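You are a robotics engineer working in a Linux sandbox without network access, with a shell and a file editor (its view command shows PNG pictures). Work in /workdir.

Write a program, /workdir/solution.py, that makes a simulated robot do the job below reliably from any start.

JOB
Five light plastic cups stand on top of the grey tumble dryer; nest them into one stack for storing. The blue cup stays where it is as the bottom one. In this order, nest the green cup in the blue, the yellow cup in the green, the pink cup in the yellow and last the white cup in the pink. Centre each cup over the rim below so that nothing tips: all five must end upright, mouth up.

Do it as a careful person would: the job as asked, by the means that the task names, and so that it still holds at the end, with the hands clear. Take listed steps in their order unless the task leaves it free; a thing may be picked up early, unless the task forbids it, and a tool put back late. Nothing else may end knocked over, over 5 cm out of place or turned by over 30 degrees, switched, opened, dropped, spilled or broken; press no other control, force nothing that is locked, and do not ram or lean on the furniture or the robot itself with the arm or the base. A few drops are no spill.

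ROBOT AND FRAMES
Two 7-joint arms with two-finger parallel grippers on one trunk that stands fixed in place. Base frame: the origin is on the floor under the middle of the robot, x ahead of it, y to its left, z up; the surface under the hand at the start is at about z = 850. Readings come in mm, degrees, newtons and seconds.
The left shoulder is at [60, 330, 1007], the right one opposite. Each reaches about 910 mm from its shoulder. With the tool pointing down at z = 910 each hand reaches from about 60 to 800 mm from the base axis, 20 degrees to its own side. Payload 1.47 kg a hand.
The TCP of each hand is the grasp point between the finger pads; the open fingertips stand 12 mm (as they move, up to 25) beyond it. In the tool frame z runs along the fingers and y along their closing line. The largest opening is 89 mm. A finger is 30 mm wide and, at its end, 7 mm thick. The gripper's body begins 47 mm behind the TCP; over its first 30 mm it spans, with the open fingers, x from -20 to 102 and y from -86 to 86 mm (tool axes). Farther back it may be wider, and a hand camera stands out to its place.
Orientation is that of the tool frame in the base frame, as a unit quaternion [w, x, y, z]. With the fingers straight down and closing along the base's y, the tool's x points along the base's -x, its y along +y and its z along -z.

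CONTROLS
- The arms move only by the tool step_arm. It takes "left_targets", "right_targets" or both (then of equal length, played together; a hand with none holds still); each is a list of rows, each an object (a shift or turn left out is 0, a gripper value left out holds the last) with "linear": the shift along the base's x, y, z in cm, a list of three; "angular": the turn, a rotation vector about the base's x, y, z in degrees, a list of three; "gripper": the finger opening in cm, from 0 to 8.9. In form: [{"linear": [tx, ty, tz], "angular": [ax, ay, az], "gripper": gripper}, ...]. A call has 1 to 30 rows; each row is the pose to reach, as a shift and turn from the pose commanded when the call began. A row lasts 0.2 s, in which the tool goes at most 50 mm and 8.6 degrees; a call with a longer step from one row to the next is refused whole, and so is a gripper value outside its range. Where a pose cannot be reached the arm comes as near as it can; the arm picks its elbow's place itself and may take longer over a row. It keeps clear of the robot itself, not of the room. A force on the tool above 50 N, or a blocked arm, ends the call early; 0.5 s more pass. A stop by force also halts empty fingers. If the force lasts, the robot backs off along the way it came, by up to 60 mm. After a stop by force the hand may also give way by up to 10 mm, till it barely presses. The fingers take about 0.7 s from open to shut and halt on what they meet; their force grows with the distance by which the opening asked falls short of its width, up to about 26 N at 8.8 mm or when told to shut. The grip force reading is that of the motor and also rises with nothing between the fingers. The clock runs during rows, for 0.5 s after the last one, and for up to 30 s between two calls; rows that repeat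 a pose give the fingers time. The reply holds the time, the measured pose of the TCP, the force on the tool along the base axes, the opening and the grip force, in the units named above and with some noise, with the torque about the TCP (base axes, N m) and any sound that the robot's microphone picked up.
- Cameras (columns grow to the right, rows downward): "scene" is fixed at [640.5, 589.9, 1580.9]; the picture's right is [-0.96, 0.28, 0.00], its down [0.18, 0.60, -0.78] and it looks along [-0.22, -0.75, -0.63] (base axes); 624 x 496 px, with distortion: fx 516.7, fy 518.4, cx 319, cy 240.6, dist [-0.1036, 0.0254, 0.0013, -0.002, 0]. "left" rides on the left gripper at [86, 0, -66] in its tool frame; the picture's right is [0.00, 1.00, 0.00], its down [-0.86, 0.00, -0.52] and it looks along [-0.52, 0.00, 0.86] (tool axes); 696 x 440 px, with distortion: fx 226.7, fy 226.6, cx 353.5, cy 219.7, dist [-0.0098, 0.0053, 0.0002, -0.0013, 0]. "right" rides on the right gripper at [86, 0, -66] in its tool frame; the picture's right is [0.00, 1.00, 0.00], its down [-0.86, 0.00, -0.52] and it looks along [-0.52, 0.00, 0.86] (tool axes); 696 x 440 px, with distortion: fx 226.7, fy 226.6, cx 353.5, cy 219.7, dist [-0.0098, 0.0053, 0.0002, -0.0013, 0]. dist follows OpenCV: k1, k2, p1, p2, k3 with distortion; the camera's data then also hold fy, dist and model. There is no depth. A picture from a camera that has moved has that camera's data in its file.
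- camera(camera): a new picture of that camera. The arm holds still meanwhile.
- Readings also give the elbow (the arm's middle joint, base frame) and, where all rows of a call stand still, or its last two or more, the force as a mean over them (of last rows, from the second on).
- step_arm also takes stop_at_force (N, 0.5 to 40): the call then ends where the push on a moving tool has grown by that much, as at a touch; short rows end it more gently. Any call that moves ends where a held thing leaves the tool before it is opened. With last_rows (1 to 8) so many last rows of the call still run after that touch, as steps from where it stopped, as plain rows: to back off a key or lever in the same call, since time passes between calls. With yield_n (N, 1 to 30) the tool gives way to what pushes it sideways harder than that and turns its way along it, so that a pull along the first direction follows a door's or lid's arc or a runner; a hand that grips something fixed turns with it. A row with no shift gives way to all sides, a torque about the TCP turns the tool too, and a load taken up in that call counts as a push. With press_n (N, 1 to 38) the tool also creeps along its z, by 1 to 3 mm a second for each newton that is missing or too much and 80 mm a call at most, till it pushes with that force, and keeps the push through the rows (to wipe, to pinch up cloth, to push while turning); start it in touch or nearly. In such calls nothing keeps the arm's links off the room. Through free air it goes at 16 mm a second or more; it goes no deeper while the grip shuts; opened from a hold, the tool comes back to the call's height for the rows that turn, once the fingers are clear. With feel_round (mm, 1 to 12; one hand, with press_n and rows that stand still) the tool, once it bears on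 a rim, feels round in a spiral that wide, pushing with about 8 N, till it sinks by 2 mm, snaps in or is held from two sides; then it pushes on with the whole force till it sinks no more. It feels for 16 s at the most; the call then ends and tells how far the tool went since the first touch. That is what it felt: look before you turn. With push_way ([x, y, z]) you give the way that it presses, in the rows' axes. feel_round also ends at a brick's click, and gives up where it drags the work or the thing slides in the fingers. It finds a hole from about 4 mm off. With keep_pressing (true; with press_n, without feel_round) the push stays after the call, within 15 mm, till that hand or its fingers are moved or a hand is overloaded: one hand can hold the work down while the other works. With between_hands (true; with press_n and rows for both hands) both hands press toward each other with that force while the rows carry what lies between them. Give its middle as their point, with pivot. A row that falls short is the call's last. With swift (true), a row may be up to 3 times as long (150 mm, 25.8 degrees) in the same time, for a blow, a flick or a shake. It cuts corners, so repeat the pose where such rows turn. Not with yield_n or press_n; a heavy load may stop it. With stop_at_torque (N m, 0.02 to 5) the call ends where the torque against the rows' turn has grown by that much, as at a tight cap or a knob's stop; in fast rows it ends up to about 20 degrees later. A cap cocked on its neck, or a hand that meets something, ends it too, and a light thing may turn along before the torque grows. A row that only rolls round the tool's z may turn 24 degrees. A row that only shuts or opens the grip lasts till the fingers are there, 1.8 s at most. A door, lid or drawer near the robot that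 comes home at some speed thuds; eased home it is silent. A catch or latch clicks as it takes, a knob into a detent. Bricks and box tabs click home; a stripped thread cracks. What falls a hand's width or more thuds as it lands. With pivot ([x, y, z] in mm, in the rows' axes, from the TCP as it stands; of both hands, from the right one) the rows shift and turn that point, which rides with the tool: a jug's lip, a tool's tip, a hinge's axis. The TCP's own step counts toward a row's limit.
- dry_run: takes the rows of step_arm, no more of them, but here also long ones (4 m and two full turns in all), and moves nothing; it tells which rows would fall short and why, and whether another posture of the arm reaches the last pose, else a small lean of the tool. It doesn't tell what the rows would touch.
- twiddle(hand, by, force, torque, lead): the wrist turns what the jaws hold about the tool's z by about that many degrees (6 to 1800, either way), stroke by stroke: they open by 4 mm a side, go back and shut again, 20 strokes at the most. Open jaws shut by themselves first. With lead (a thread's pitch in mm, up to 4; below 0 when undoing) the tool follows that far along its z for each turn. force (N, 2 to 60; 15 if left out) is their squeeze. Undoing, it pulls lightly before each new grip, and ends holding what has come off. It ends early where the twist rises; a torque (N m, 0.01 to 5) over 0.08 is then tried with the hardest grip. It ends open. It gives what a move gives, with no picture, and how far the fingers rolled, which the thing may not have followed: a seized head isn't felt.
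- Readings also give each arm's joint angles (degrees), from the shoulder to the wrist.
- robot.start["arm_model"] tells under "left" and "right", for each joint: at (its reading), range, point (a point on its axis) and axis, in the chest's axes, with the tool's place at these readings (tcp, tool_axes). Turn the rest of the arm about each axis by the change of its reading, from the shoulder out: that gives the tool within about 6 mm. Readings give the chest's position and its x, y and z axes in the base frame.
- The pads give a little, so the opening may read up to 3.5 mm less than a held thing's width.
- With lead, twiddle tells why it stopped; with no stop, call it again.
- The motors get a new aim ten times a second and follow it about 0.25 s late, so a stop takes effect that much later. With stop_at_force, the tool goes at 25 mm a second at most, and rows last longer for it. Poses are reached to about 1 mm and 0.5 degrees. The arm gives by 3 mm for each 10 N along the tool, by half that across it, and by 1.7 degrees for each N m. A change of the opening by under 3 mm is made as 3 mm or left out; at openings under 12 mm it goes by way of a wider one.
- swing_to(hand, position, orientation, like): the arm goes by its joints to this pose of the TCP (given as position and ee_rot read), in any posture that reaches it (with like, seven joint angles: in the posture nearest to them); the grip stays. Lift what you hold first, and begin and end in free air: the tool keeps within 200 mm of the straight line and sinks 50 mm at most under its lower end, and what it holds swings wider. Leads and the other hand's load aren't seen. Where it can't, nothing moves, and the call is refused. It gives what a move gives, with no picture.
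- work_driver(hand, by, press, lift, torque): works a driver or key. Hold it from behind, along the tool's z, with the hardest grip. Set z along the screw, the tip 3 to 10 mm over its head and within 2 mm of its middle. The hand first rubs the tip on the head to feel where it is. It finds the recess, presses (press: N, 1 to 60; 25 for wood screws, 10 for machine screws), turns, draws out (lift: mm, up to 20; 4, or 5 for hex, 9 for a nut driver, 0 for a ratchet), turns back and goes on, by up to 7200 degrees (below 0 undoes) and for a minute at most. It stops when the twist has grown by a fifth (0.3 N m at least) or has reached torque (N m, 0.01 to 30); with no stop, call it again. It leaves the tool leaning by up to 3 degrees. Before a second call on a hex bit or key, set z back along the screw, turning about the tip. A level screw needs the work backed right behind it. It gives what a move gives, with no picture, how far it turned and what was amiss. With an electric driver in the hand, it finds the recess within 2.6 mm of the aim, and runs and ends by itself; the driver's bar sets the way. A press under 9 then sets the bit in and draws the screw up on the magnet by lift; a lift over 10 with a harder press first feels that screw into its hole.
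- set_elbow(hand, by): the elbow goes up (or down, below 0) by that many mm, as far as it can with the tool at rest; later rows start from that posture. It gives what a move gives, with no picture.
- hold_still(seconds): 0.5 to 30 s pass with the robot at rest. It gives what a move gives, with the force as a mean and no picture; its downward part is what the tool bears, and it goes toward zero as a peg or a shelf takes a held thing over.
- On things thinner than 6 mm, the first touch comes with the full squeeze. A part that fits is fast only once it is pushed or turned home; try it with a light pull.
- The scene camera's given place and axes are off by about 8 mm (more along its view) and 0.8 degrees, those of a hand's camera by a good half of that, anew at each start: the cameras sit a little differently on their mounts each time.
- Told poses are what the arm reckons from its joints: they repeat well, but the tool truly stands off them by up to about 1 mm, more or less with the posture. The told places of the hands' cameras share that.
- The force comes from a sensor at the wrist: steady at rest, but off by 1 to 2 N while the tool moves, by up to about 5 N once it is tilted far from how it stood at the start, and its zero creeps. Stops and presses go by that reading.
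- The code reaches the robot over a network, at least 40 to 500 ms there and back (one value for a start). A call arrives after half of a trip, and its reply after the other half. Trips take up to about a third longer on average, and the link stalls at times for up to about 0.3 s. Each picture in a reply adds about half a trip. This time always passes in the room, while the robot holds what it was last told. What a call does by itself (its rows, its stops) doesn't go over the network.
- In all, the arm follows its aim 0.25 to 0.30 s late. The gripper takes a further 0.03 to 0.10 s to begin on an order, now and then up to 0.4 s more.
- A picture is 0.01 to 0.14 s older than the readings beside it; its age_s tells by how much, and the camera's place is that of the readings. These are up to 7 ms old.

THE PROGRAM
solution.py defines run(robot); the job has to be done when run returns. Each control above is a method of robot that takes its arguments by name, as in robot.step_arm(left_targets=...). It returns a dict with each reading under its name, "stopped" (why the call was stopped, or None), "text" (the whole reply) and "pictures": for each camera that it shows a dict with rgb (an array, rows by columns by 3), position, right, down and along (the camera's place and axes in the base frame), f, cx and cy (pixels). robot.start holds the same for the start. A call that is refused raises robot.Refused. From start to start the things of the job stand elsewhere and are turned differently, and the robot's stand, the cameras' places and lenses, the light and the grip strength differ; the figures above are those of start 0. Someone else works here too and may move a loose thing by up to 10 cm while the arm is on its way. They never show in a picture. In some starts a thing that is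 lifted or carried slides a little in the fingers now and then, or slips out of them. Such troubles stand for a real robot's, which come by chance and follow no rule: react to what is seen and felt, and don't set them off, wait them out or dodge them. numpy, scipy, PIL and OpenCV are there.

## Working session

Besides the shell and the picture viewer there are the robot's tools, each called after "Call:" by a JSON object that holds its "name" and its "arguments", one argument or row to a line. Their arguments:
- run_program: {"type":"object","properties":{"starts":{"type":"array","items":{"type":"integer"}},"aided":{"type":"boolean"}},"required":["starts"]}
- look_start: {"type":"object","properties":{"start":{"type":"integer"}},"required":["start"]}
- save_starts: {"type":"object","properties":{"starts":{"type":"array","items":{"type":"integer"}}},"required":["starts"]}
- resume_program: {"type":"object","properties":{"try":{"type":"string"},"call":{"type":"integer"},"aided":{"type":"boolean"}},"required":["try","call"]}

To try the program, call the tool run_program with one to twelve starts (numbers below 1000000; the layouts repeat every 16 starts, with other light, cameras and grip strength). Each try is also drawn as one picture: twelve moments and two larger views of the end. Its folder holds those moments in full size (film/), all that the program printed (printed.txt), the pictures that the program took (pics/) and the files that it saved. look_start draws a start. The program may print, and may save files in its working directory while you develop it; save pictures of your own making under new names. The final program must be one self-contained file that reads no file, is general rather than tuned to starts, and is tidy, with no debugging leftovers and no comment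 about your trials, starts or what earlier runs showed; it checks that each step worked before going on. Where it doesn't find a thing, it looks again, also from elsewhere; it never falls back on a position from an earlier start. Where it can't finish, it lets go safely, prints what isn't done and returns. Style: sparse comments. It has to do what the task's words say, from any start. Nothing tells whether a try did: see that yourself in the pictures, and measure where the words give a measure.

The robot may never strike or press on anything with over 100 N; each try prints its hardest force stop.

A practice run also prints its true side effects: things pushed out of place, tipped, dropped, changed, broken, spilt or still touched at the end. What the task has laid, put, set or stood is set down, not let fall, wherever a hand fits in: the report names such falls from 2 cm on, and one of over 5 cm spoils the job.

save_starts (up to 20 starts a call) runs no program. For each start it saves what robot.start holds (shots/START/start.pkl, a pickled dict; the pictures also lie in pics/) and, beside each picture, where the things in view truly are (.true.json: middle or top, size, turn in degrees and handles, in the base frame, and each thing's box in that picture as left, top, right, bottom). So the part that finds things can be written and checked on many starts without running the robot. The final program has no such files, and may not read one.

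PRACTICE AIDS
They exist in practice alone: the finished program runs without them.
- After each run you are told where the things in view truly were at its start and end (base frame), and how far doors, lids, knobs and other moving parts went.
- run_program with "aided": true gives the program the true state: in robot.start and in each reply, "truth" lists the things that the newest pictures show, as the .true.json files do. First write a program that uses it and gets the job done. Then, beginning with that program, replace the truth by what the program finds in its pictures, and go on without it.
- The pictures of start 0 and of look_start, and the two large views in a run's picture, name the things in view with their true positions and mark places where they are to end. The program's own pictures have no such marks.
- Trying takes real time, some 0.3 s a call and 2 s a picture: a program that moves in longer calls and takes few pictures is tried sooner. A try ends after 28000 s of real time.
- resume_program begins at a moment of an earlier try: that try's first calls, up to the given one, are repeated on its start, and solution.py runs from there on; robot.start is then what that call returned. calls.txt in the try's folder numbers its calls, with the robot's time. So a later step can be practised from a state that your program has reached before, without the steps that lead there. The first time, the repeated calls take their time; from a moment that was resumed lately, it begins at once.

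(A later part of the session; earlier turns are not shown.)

View /tmp/m_scene0.png

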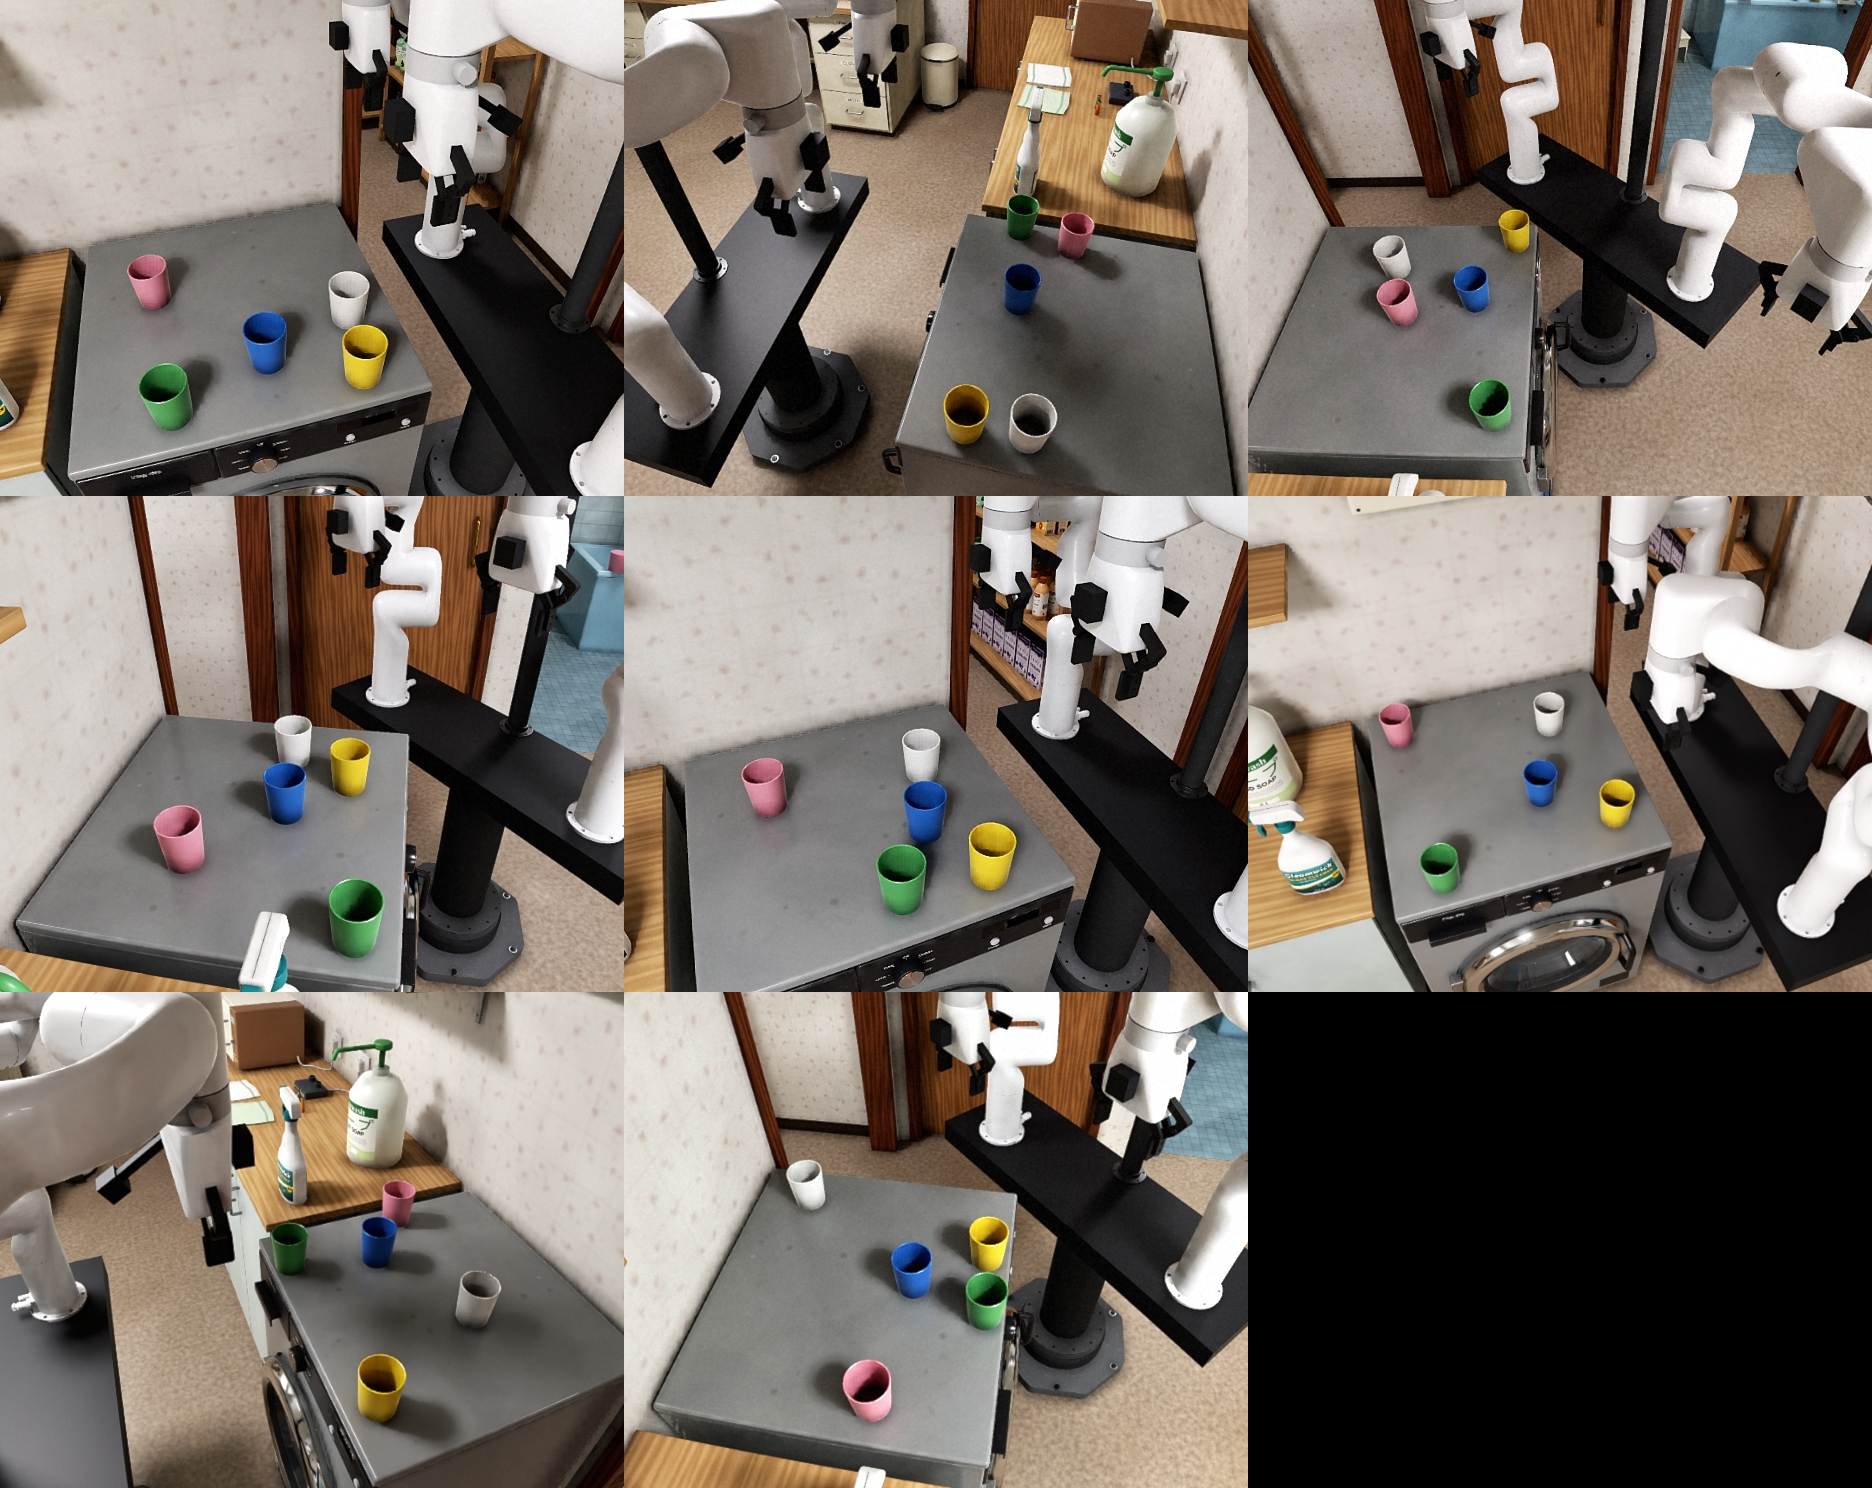

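View /tmp/m_scene1.png

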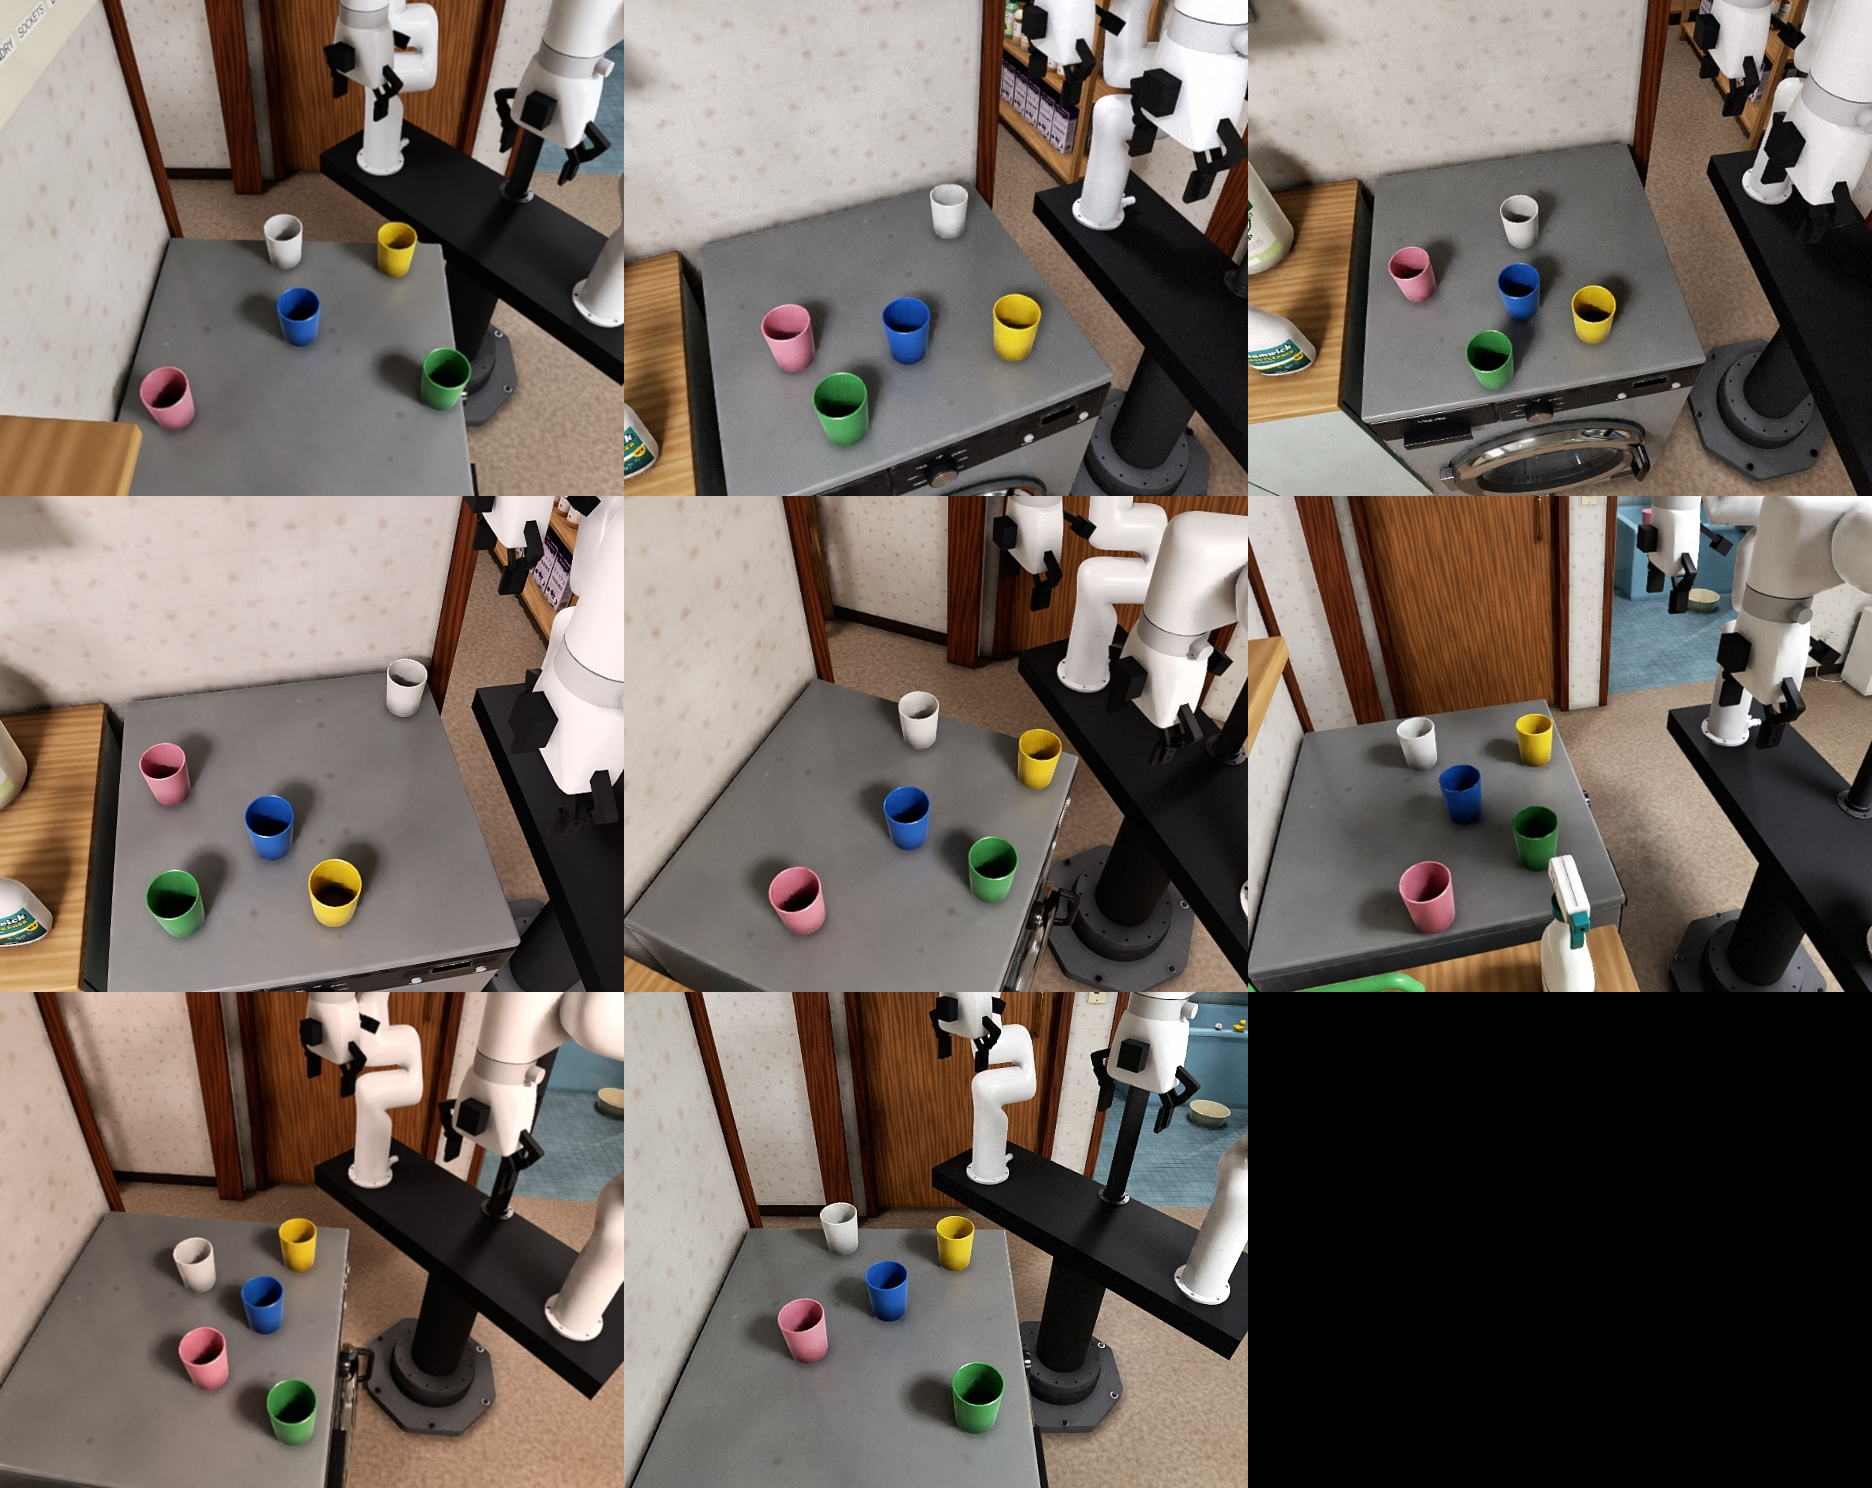

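View /tmp/m_left0.png

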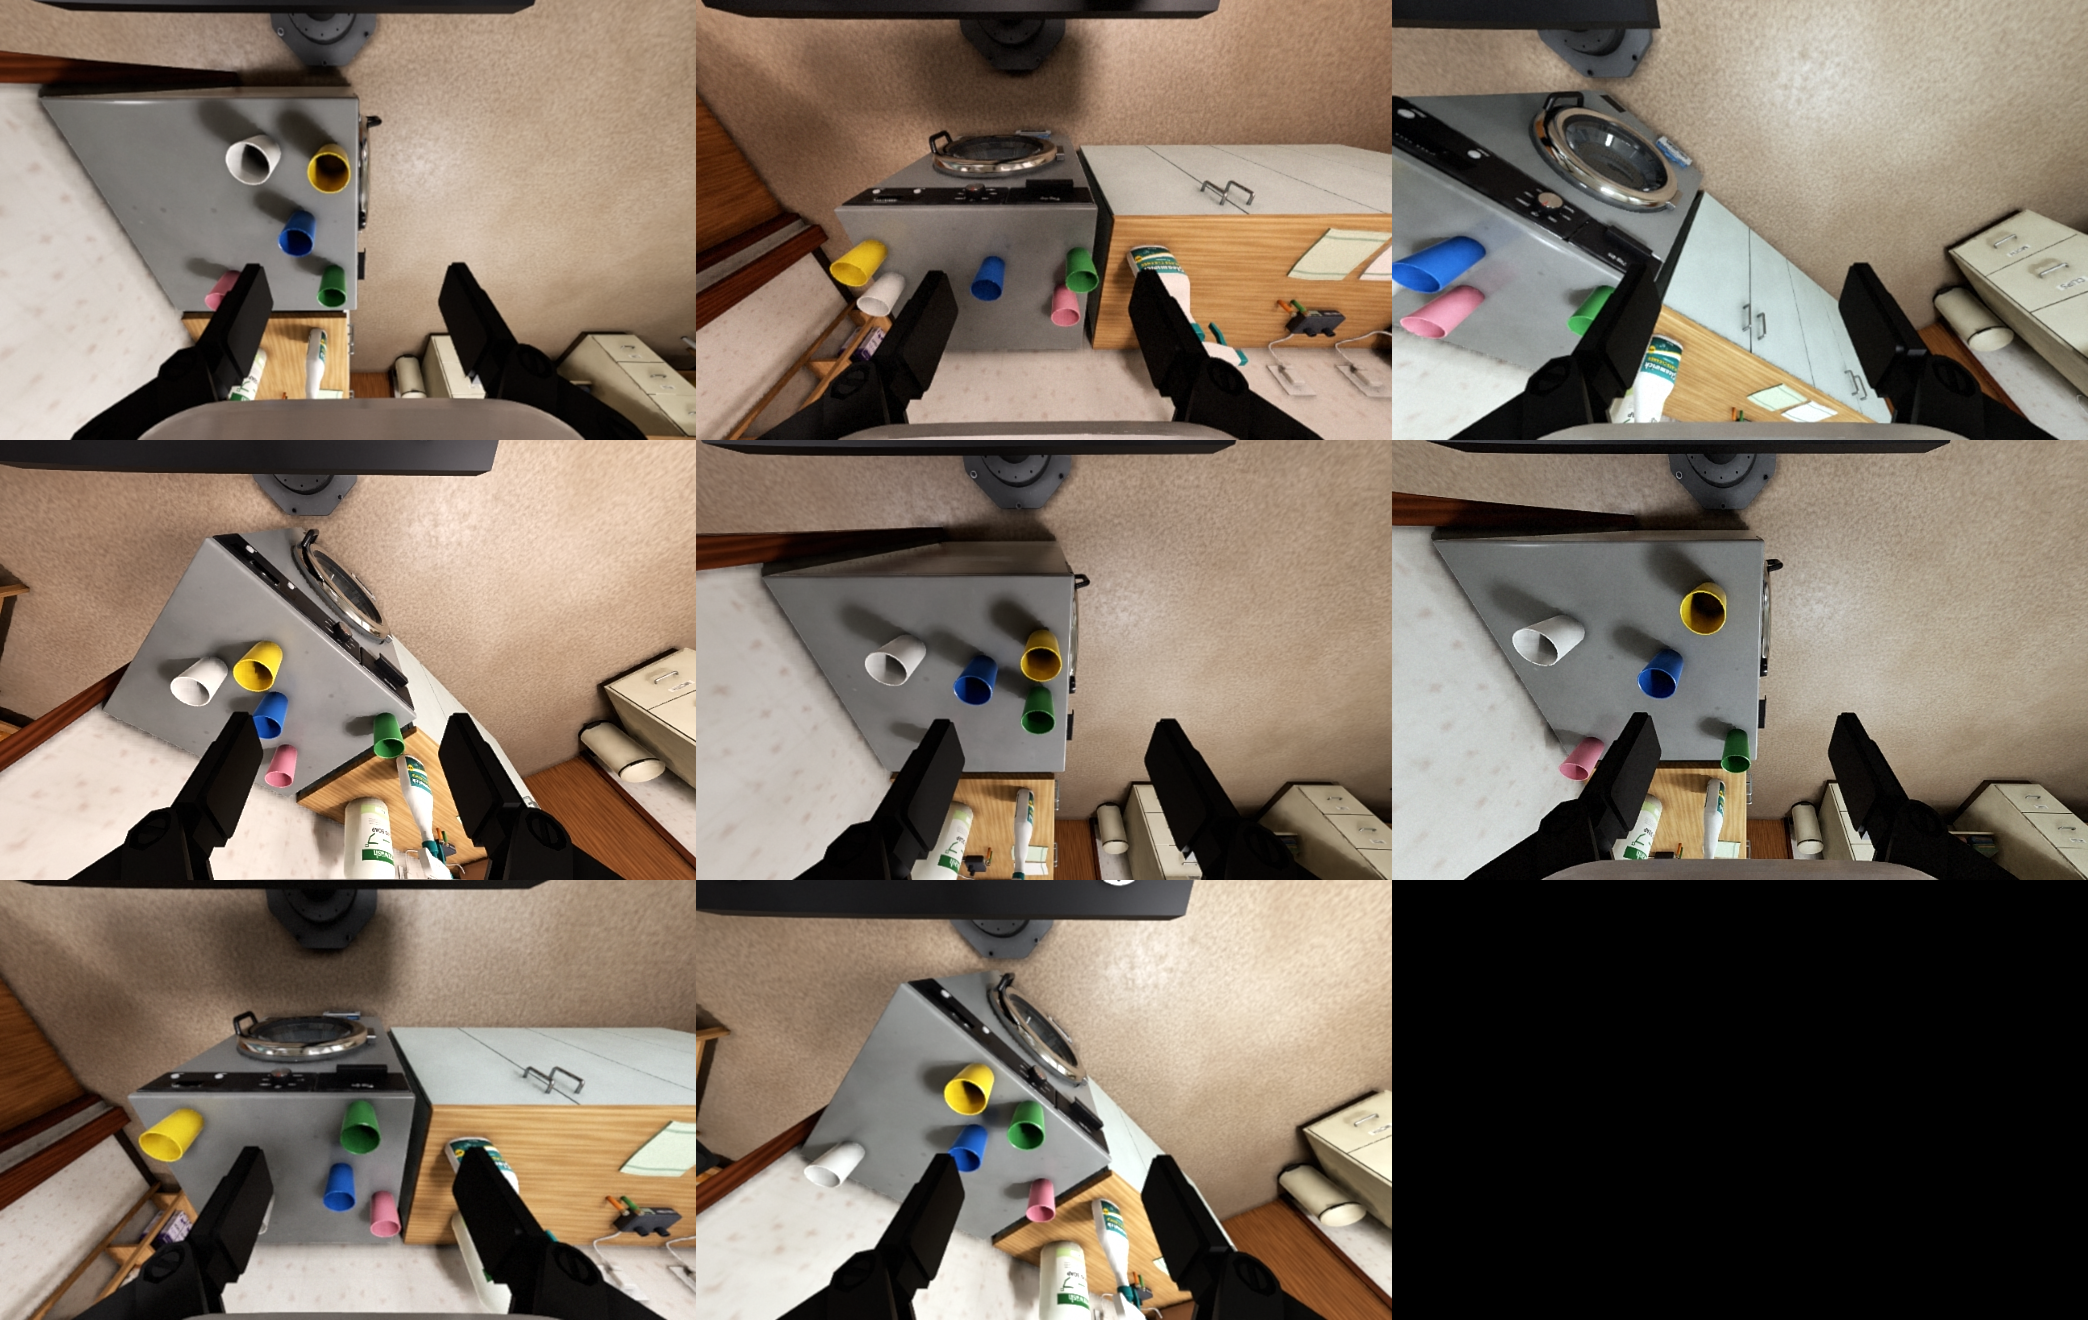

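View /tmp/m_right1.png

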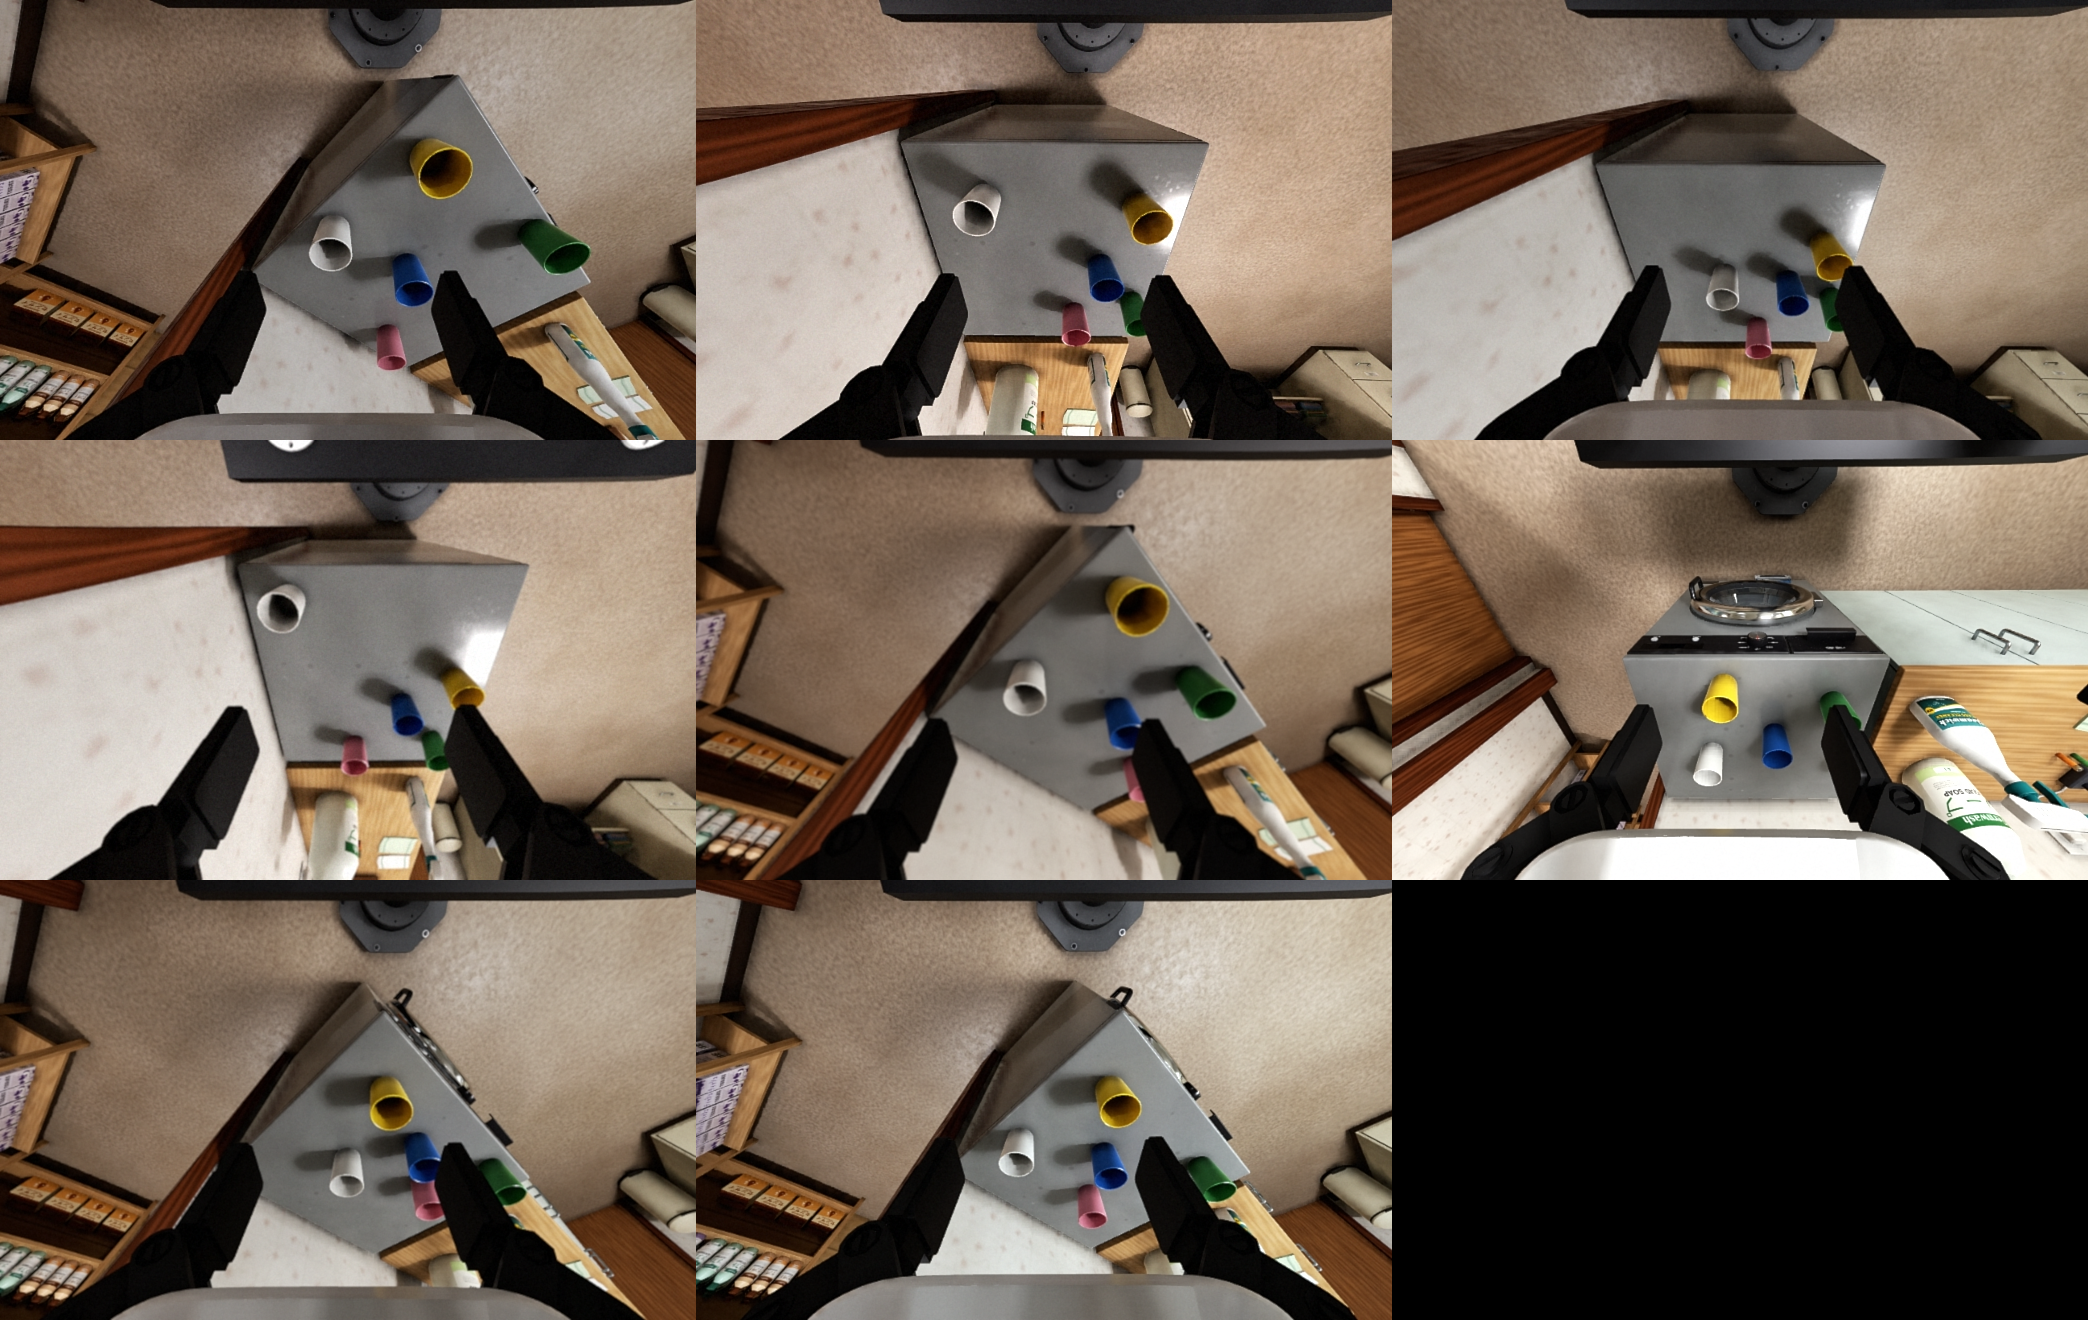

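```bash
mkdir -p /workdir/dev; cd /workdir; cat > dev/common.py <<'E'
import pickle, json, numpy as np, cv2
def load(s):
    d=pickle.load(open(f'/workdir/shots/{s}/start.pkl','rb'))
    t=json.load(open(f'/workdir/shots/{s}/pics/000_scene.true.json'))['things']
    cups=[x for x in t if x['name']=='rinsing cup']
    return d,dict(zip(['green','blue','yellow','pink','white'],[np.array(c['centre']) for c in cups]))
def proj(c,P):
    R=np.array([c['right'],c['down'],c['along']]);q=(P-c['position'])@R.T
    z=np.maximum(q[...,2],1e-3);x=q[...,0]/z;y=q[...,1]/z
    k1,k2,p1,p2,k3=c['dist'];r2=np.minimum(x*x+y*y,9)
    g=1+k1*r2+k2*r2*r2+k3*r2**3
    return np.stack([c['cx']+c['f']*(x*g+2*p1*x*y+p2*(r2+2*x*x)),c['cy']+c['fy']*(y*g+p1*(r2+2*y*y)+2*p2*x*y)],-1)
def ortho(c,z=850,res=3):
    xs=np.arange(1300,100,-res);ys=np.arange(700,-700,-res)
    X,Y=np.meshgrid(xs,ys,indexing='ij')
    uv=proj(c,np.stack([X,Y,np.full(X.shape,z)],-1)).astype(np.float32)
    return cv2.remap(c['rgb'],uv[...,0],uv[...,1],cv2.INTER_LINEAR)
E
cat > /tmp/b.py <<'E'
import sys; sys.path.insert(0,'/workdir/dev')
from common import *
rows=[]
for s in [0,1,3,5]:
    d,t=load(s)
    ims=[]
    for c in ['scene','left','right']:
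        im=ortho(d['pictures'][c])[...,::-1].copy()
        for x in range(200,1300,100): cv2.line(im,(0,(1300-x)//3),(8,(1300-x)//3),(0,255,255)); cv2.putText(im,str(x),(10,(1300-x)//3+4),0,.3,(0,255,255))
        for y in range(-600,700,100): cv2.line(im,((700-y)//3,0),((700-y)//3,8),(0,255,255)); cv2.putText(im,str(y),((700-y)//3-10,18),0,.3,(0,255,255))
        ims.append(im)
    rows.append(np.hstack(ims))
cv2.imwrite('/tmp/o.png',np.vstack(rows))
for s in range(16):
    d,t=load(s)
    for h in ['left','right']:
        c=d['pictures'][h]
        print(s,h,np.round(c['position']-d[h+'_position'],1),np.round(c['along'],3),c['f'],c['rgb'].shape,d[h+'_joint angles'])
E
python3 /tmp/b.py
```

```text
0 left [-87.5   0.3  66.8] [ 0.516  0.    -0.857] 226.7 (440, 696, 3) [44.7, -10.1, -9.0, 80.9, -1.7, 109.0, -144.6]
0 right [-86.5   0.   65.6] [ 0.516  0.001 -0.856] 226.7 (440, 696, 3) [76.3, -29.6, -29.7, 93.1, -15.3, 112.3, -136.1]
1 left [-85.8   1.   67.2] [ 0.518 -0.001 -0.856] 226.7 (440, 696, 3) [71.2, -17.8, -28.9, 87.5, -9.0, 108.1, -139.5]
1 right [-86.3  -0.3  65.6] [ 0.519  0.001 -0.855] 226.7 (440, 696, 3) [68.4, -25.8, -26.2, 97.5, -11.5, 105.5, -138.8]
2 left [-86.4   1.2  66.6] [ 0.518 -0.006 -0.855] 226.7 (440, 696, 3) [-28.0, -13.1, -15.7, 98.9, -3.4, 93.7, 136.2]
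2 right [-86.2   0.   65.8] [ 0.517 -0.    -0.856] 226.7 (440, 696, 3) [72.1, -18.6, -29.7, 83.8, -9.8, 112.2, -140.0]
3 left [-86.2   1.1  67.2] [ 0.518  0.001 -0.856] 226.7 (440, 696, 3) [51.5, -28.2, -16.5, 99.7, -8.2, 107.4, -145.5]
3 right [-86.3  -0.1  65.4] [ 0.52   0.    -0.854] 226.7 (440, 696, 3) [52.2, -13.8, -14.3, 90.8, -3.5, 102.4, -142.5]
4 left [-84.9  -0.1  67. ] [ 0.518 -0.    -0.855] 226.7 (440, 696, 3) [65.7, -17.7, -25.0, 90.5, -7.6, 105.5, -140.3]
4 right [-86.4   0.1  65.5] [ 0.519  0.001 -0.855] 226.7 (440, 696, 3) [65.8, -21.8, -24.8, 100.0, -9.0, 99.7, -138.7]
5 left [-86.3   0.8  66.7] [ 0.518  0.002 -0.855] 226.7 (440, 696, 3) [40.9, -9.3, -4.2, 84.7, -0.8, 104.6, -143.4]
5 right [-86.2  -0.1  65.7] [ 0.518  0.001 -0.855] 226.7 (440, 696, 3) [68.2, -37.4, -24.8, 104.9, -15.7, 109.2, -137.2]
6 left [-87.5   0.1  66.9] [ 0.517 -0.005 -0.856] 226.7 (440, 696, 3) [67.8, -20.5, -26.1, 98.0, -8.9, 100.3, -138.7]
6 right [-86.8   0.2  65.7] [ 0.516 -0.002 -0.857] 226.7 (440, 696, 3) [65.3, -19.0, -24.7, 92.4, -8.0, 104.8, -140.2]
7 left [-85.4  -0.5  66.7] [ 0.516  0.001 -0.857] 226.7 (440, 696, 3) [73.0, -34.8, -27.3, 100.8, -16.2, 110.1, -135.7]
7 right [-86.3  -0.4  65.7] [ 0.516  0.001 -0.857] 226.7 (440, 696, 3) [57.8, -18.6, -18.7, 104.4, -5.9, 93.3, -140.3]
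8 left [-87.1   0.2  66.9] [ 0.516 -0.001 -0.857] 226.7 (440, 696, 3) [57.0, -27.2, -19.5, 99.5, -9.2, 106.2, -143.1]
8 right [-86.5   0.2  65.8] [ 0.515 -0.001 -0.857] 226.7 (440, 696, 3) [55.5, -18.0, -17.0, 101.2, -5.2, 96.1, -141.3]
9 left [-88.   -0.2  66.7] [ 0.518 -0.    -0.855] 226.7 (440, 696, 3) [35.8, -9.9, -1.3, 81.9, -0.2, 107.9, -145.5]
9 right [-86.8   0.1  65.4] [ 0.516  0.001 -0.856] 226.7 (440, 696, 3) [68.0, -22.3, -26.3, 95.1, -10.0, 105.0, -139.3]
10 left [-87.3   0.9  67. ] [ 0.516 -0.001 -0.857] 226.7 (440, 696, 3) [44.2, -10.4, -7.8, 84.7, -1.4, 105.6, -143.8]
10 right [-86.6   0.5  65.6] [ 0.517 -0.    -0.856] 226.7 (440, 696, 3) [61.4, -18.1, -21.8, 93.1, -6.8, 103.7, -141.1]
11 left [-85.7   0.3  67. ] [ 0.517 -0.001 -0.856] 226.7 (440, 696, 3) [33.8, -7.9, 2.4, 82.7, 0.3, 105.1, -143.8]
11 right [-86.2  -0.3  65.2] [ 0.518  0.001 -0.855] 226.7 (440, 696, 3) [74.4, -30.1, -28.0, 89.8, -15.3, 116.4, -137.3]
12 left [-87.1   0.2  66.6] [ 0.516  0.002 -0.857] 226.7 (440, 696, 3) [63.6, -25.4, -23.7, 107.1, -10.0, 96.4, -139.1]
12 right [-86.4   0.3  65.8] [ 0.517 -0.001 -0.856] 226.7 (440, 696, 3) [66.3, -25.1, -25.3, 103.8, -10.6, 99.1, -138.5]
13 left [-87.6   0.6  66.8] [ 0.519  0.    -0.855] 226.7 (440, 696, 3) [57.0, -22.2, -18.8, 106.1, -7.1, 94.9, -141.1]
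13 right [-86.4   0.   65.8] [ 0.517 -0.001 -0.856] 226.7 (440, 696, 3) [65.7, -22.9, -24.8, 96.7, -9.7, 104.1, -139.7]
14 left [-87.3  -0.4  66.7] [ 0.518 -0.    -0.855] 226.7 (440, 696, 3) [64.2, -26.5, -23.9, 103.6, -10.6, 100.7, -139.4]
14 right [-86.8   0.2  66.1] [ 0.518  0.    -0.855] 226.7 (440, 696, 3) [66.3, -25.5, -25.2, 101.2, -10.8, 101.9, -138.9]
15 left [-86.2   1.1  66.9] [ 0.517  0.001 -0.856] 226.7 (440, 696, 3) [68.3, -27.4, -26.1, 98.3, -12.2, 106.4, -138.7]
15 right [-86.4   0.3  65.6] [ 0.517  0.001 -0.856] 226.7 (440, 696, 3) [66.1, -25.4, -25.0, 98.9, -10.7, 104.1, -139.3]
```

View /tmp/o.png

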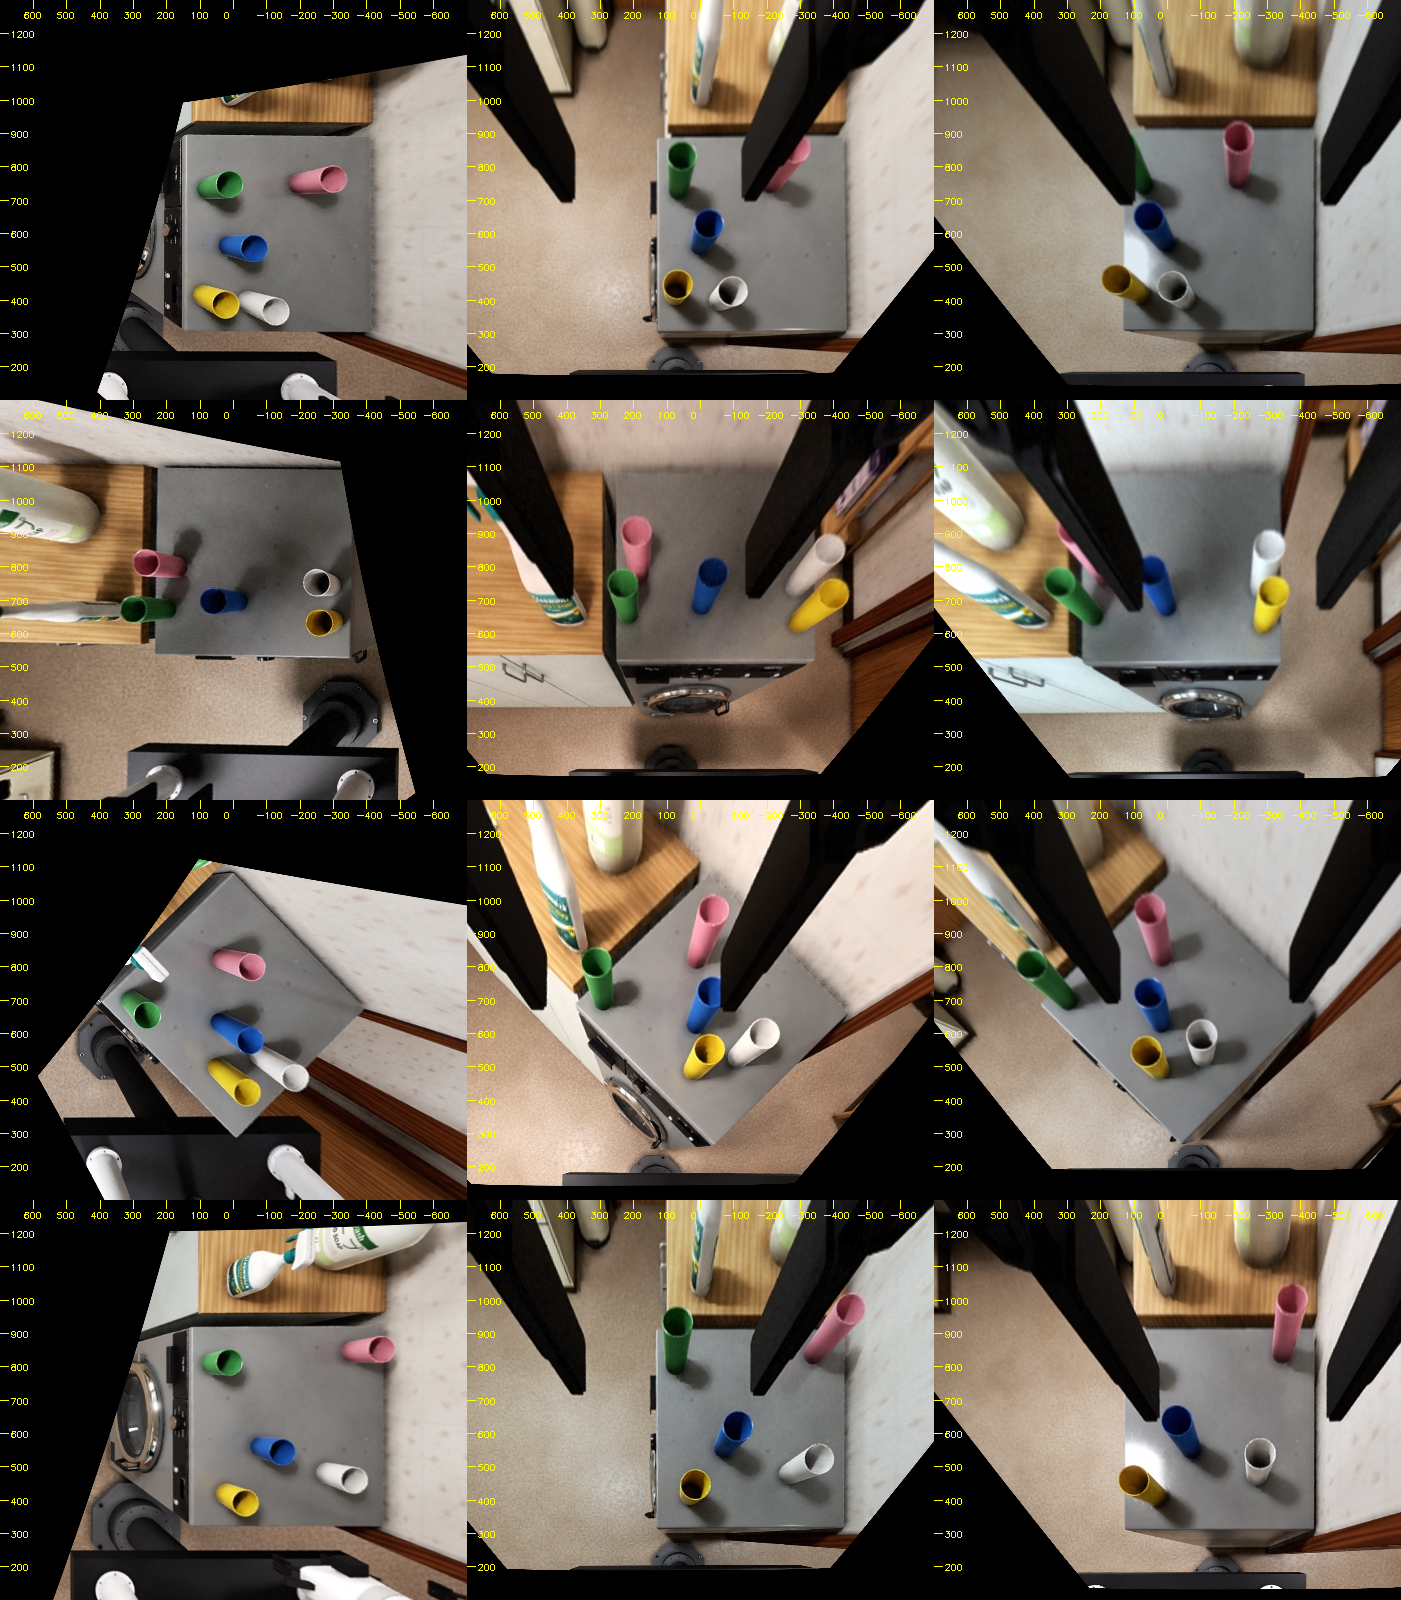

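```bash
cd /workdir; cat > solution.py <<'E'
import numpy as np, pickle
from scipy.spatial.transform import Rotation as Rot
def rot(q): return Rot.from_quat([q[1],q[2],q[3],q[0]])
def run(robot):
    st={'r':robot.start}
    cmd={h:(np.array(robot.start[h+'_position']),rot(robot.start[h+'_ee_rot'])) for h in('left','right')}
    def move(h,p,R=None,g=None,step=40,hold=0,**kw):
        p0,R0=cmd[h]; p=np.array(p,float); R=R0 if R is None else R
        rv=(R*R0.inv()).as_rotvec(degrees=True)
        n=max(1,int(np.ceil(max(np.linalg.norm(p-p0)/step,np.linalg.norm(rv)/8))))
        rows=[{'linear':list((p-p0)*k/n/10),'angular':list(rv*k/n)} for k in list(range(1,n+1))+[n]*hold]
        if g is not None:
            for r in rows: r['gripper']=g/10
        r=robot.step_arm(**{h+'_targets':rows},**kw); st['r']=r
        cmd[h]=(p,R) if not r['stopped'] else (np.array(r[h+'_position']),R)
        print(h,p,g,'->',r['t'],r[h+'_position'],r[h+'_wrist_force'],r[h+'_grip_width'],r[h+'_grasp_force'],r['stopped'],list(r['pictures']))
        return r
    T=[t for t in robot.start['truth'] if t['name']=='rinsing cup'] if isinstance(robot.start['truth'],list) else robot.start['truth']
    print(T)
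    y=np.array([421,79,0.]);b=np.array([571,2,0.])
    z=lambda v:np.array([0,0,v])
    r=move('left',y+z(1050)); print(r['text']); print(r.keys())
    r=robot.camera(camera='left'); print(r['text']); print(r.keys())
    move('left',y+z(980))
    move('left',y+z(936))
    robot.camera(camera='scene')
    for g in (80,76,73,70,67):
        r=move('left',y+z(936),g=g,hold=2)
    print(r['truth'])
    r=move('left',y+z(1050),hold=2); print(r['truth'])
    r=move('left',b+z(1050),hold=2); print(r['truth'])
    robot.camera(camera='scene')
    r=move('left',b+z(1000),hold=2)
    r=move('left',b+z(945),step=5,stop_at_force=3); print(r['text']);print(r['truth'])
    robot.camera(camera='scene')
    r=move('left',cmd['left'][0],g=89,hold=2); print(r['truth'])
    r=move('left',b+z(1100),hold=2); print(r['truth'])
    r=robot.dry_run(right_targets=[{'linear':[45,0,-30]}]); print(r)
E
```

```text
(no output)
```

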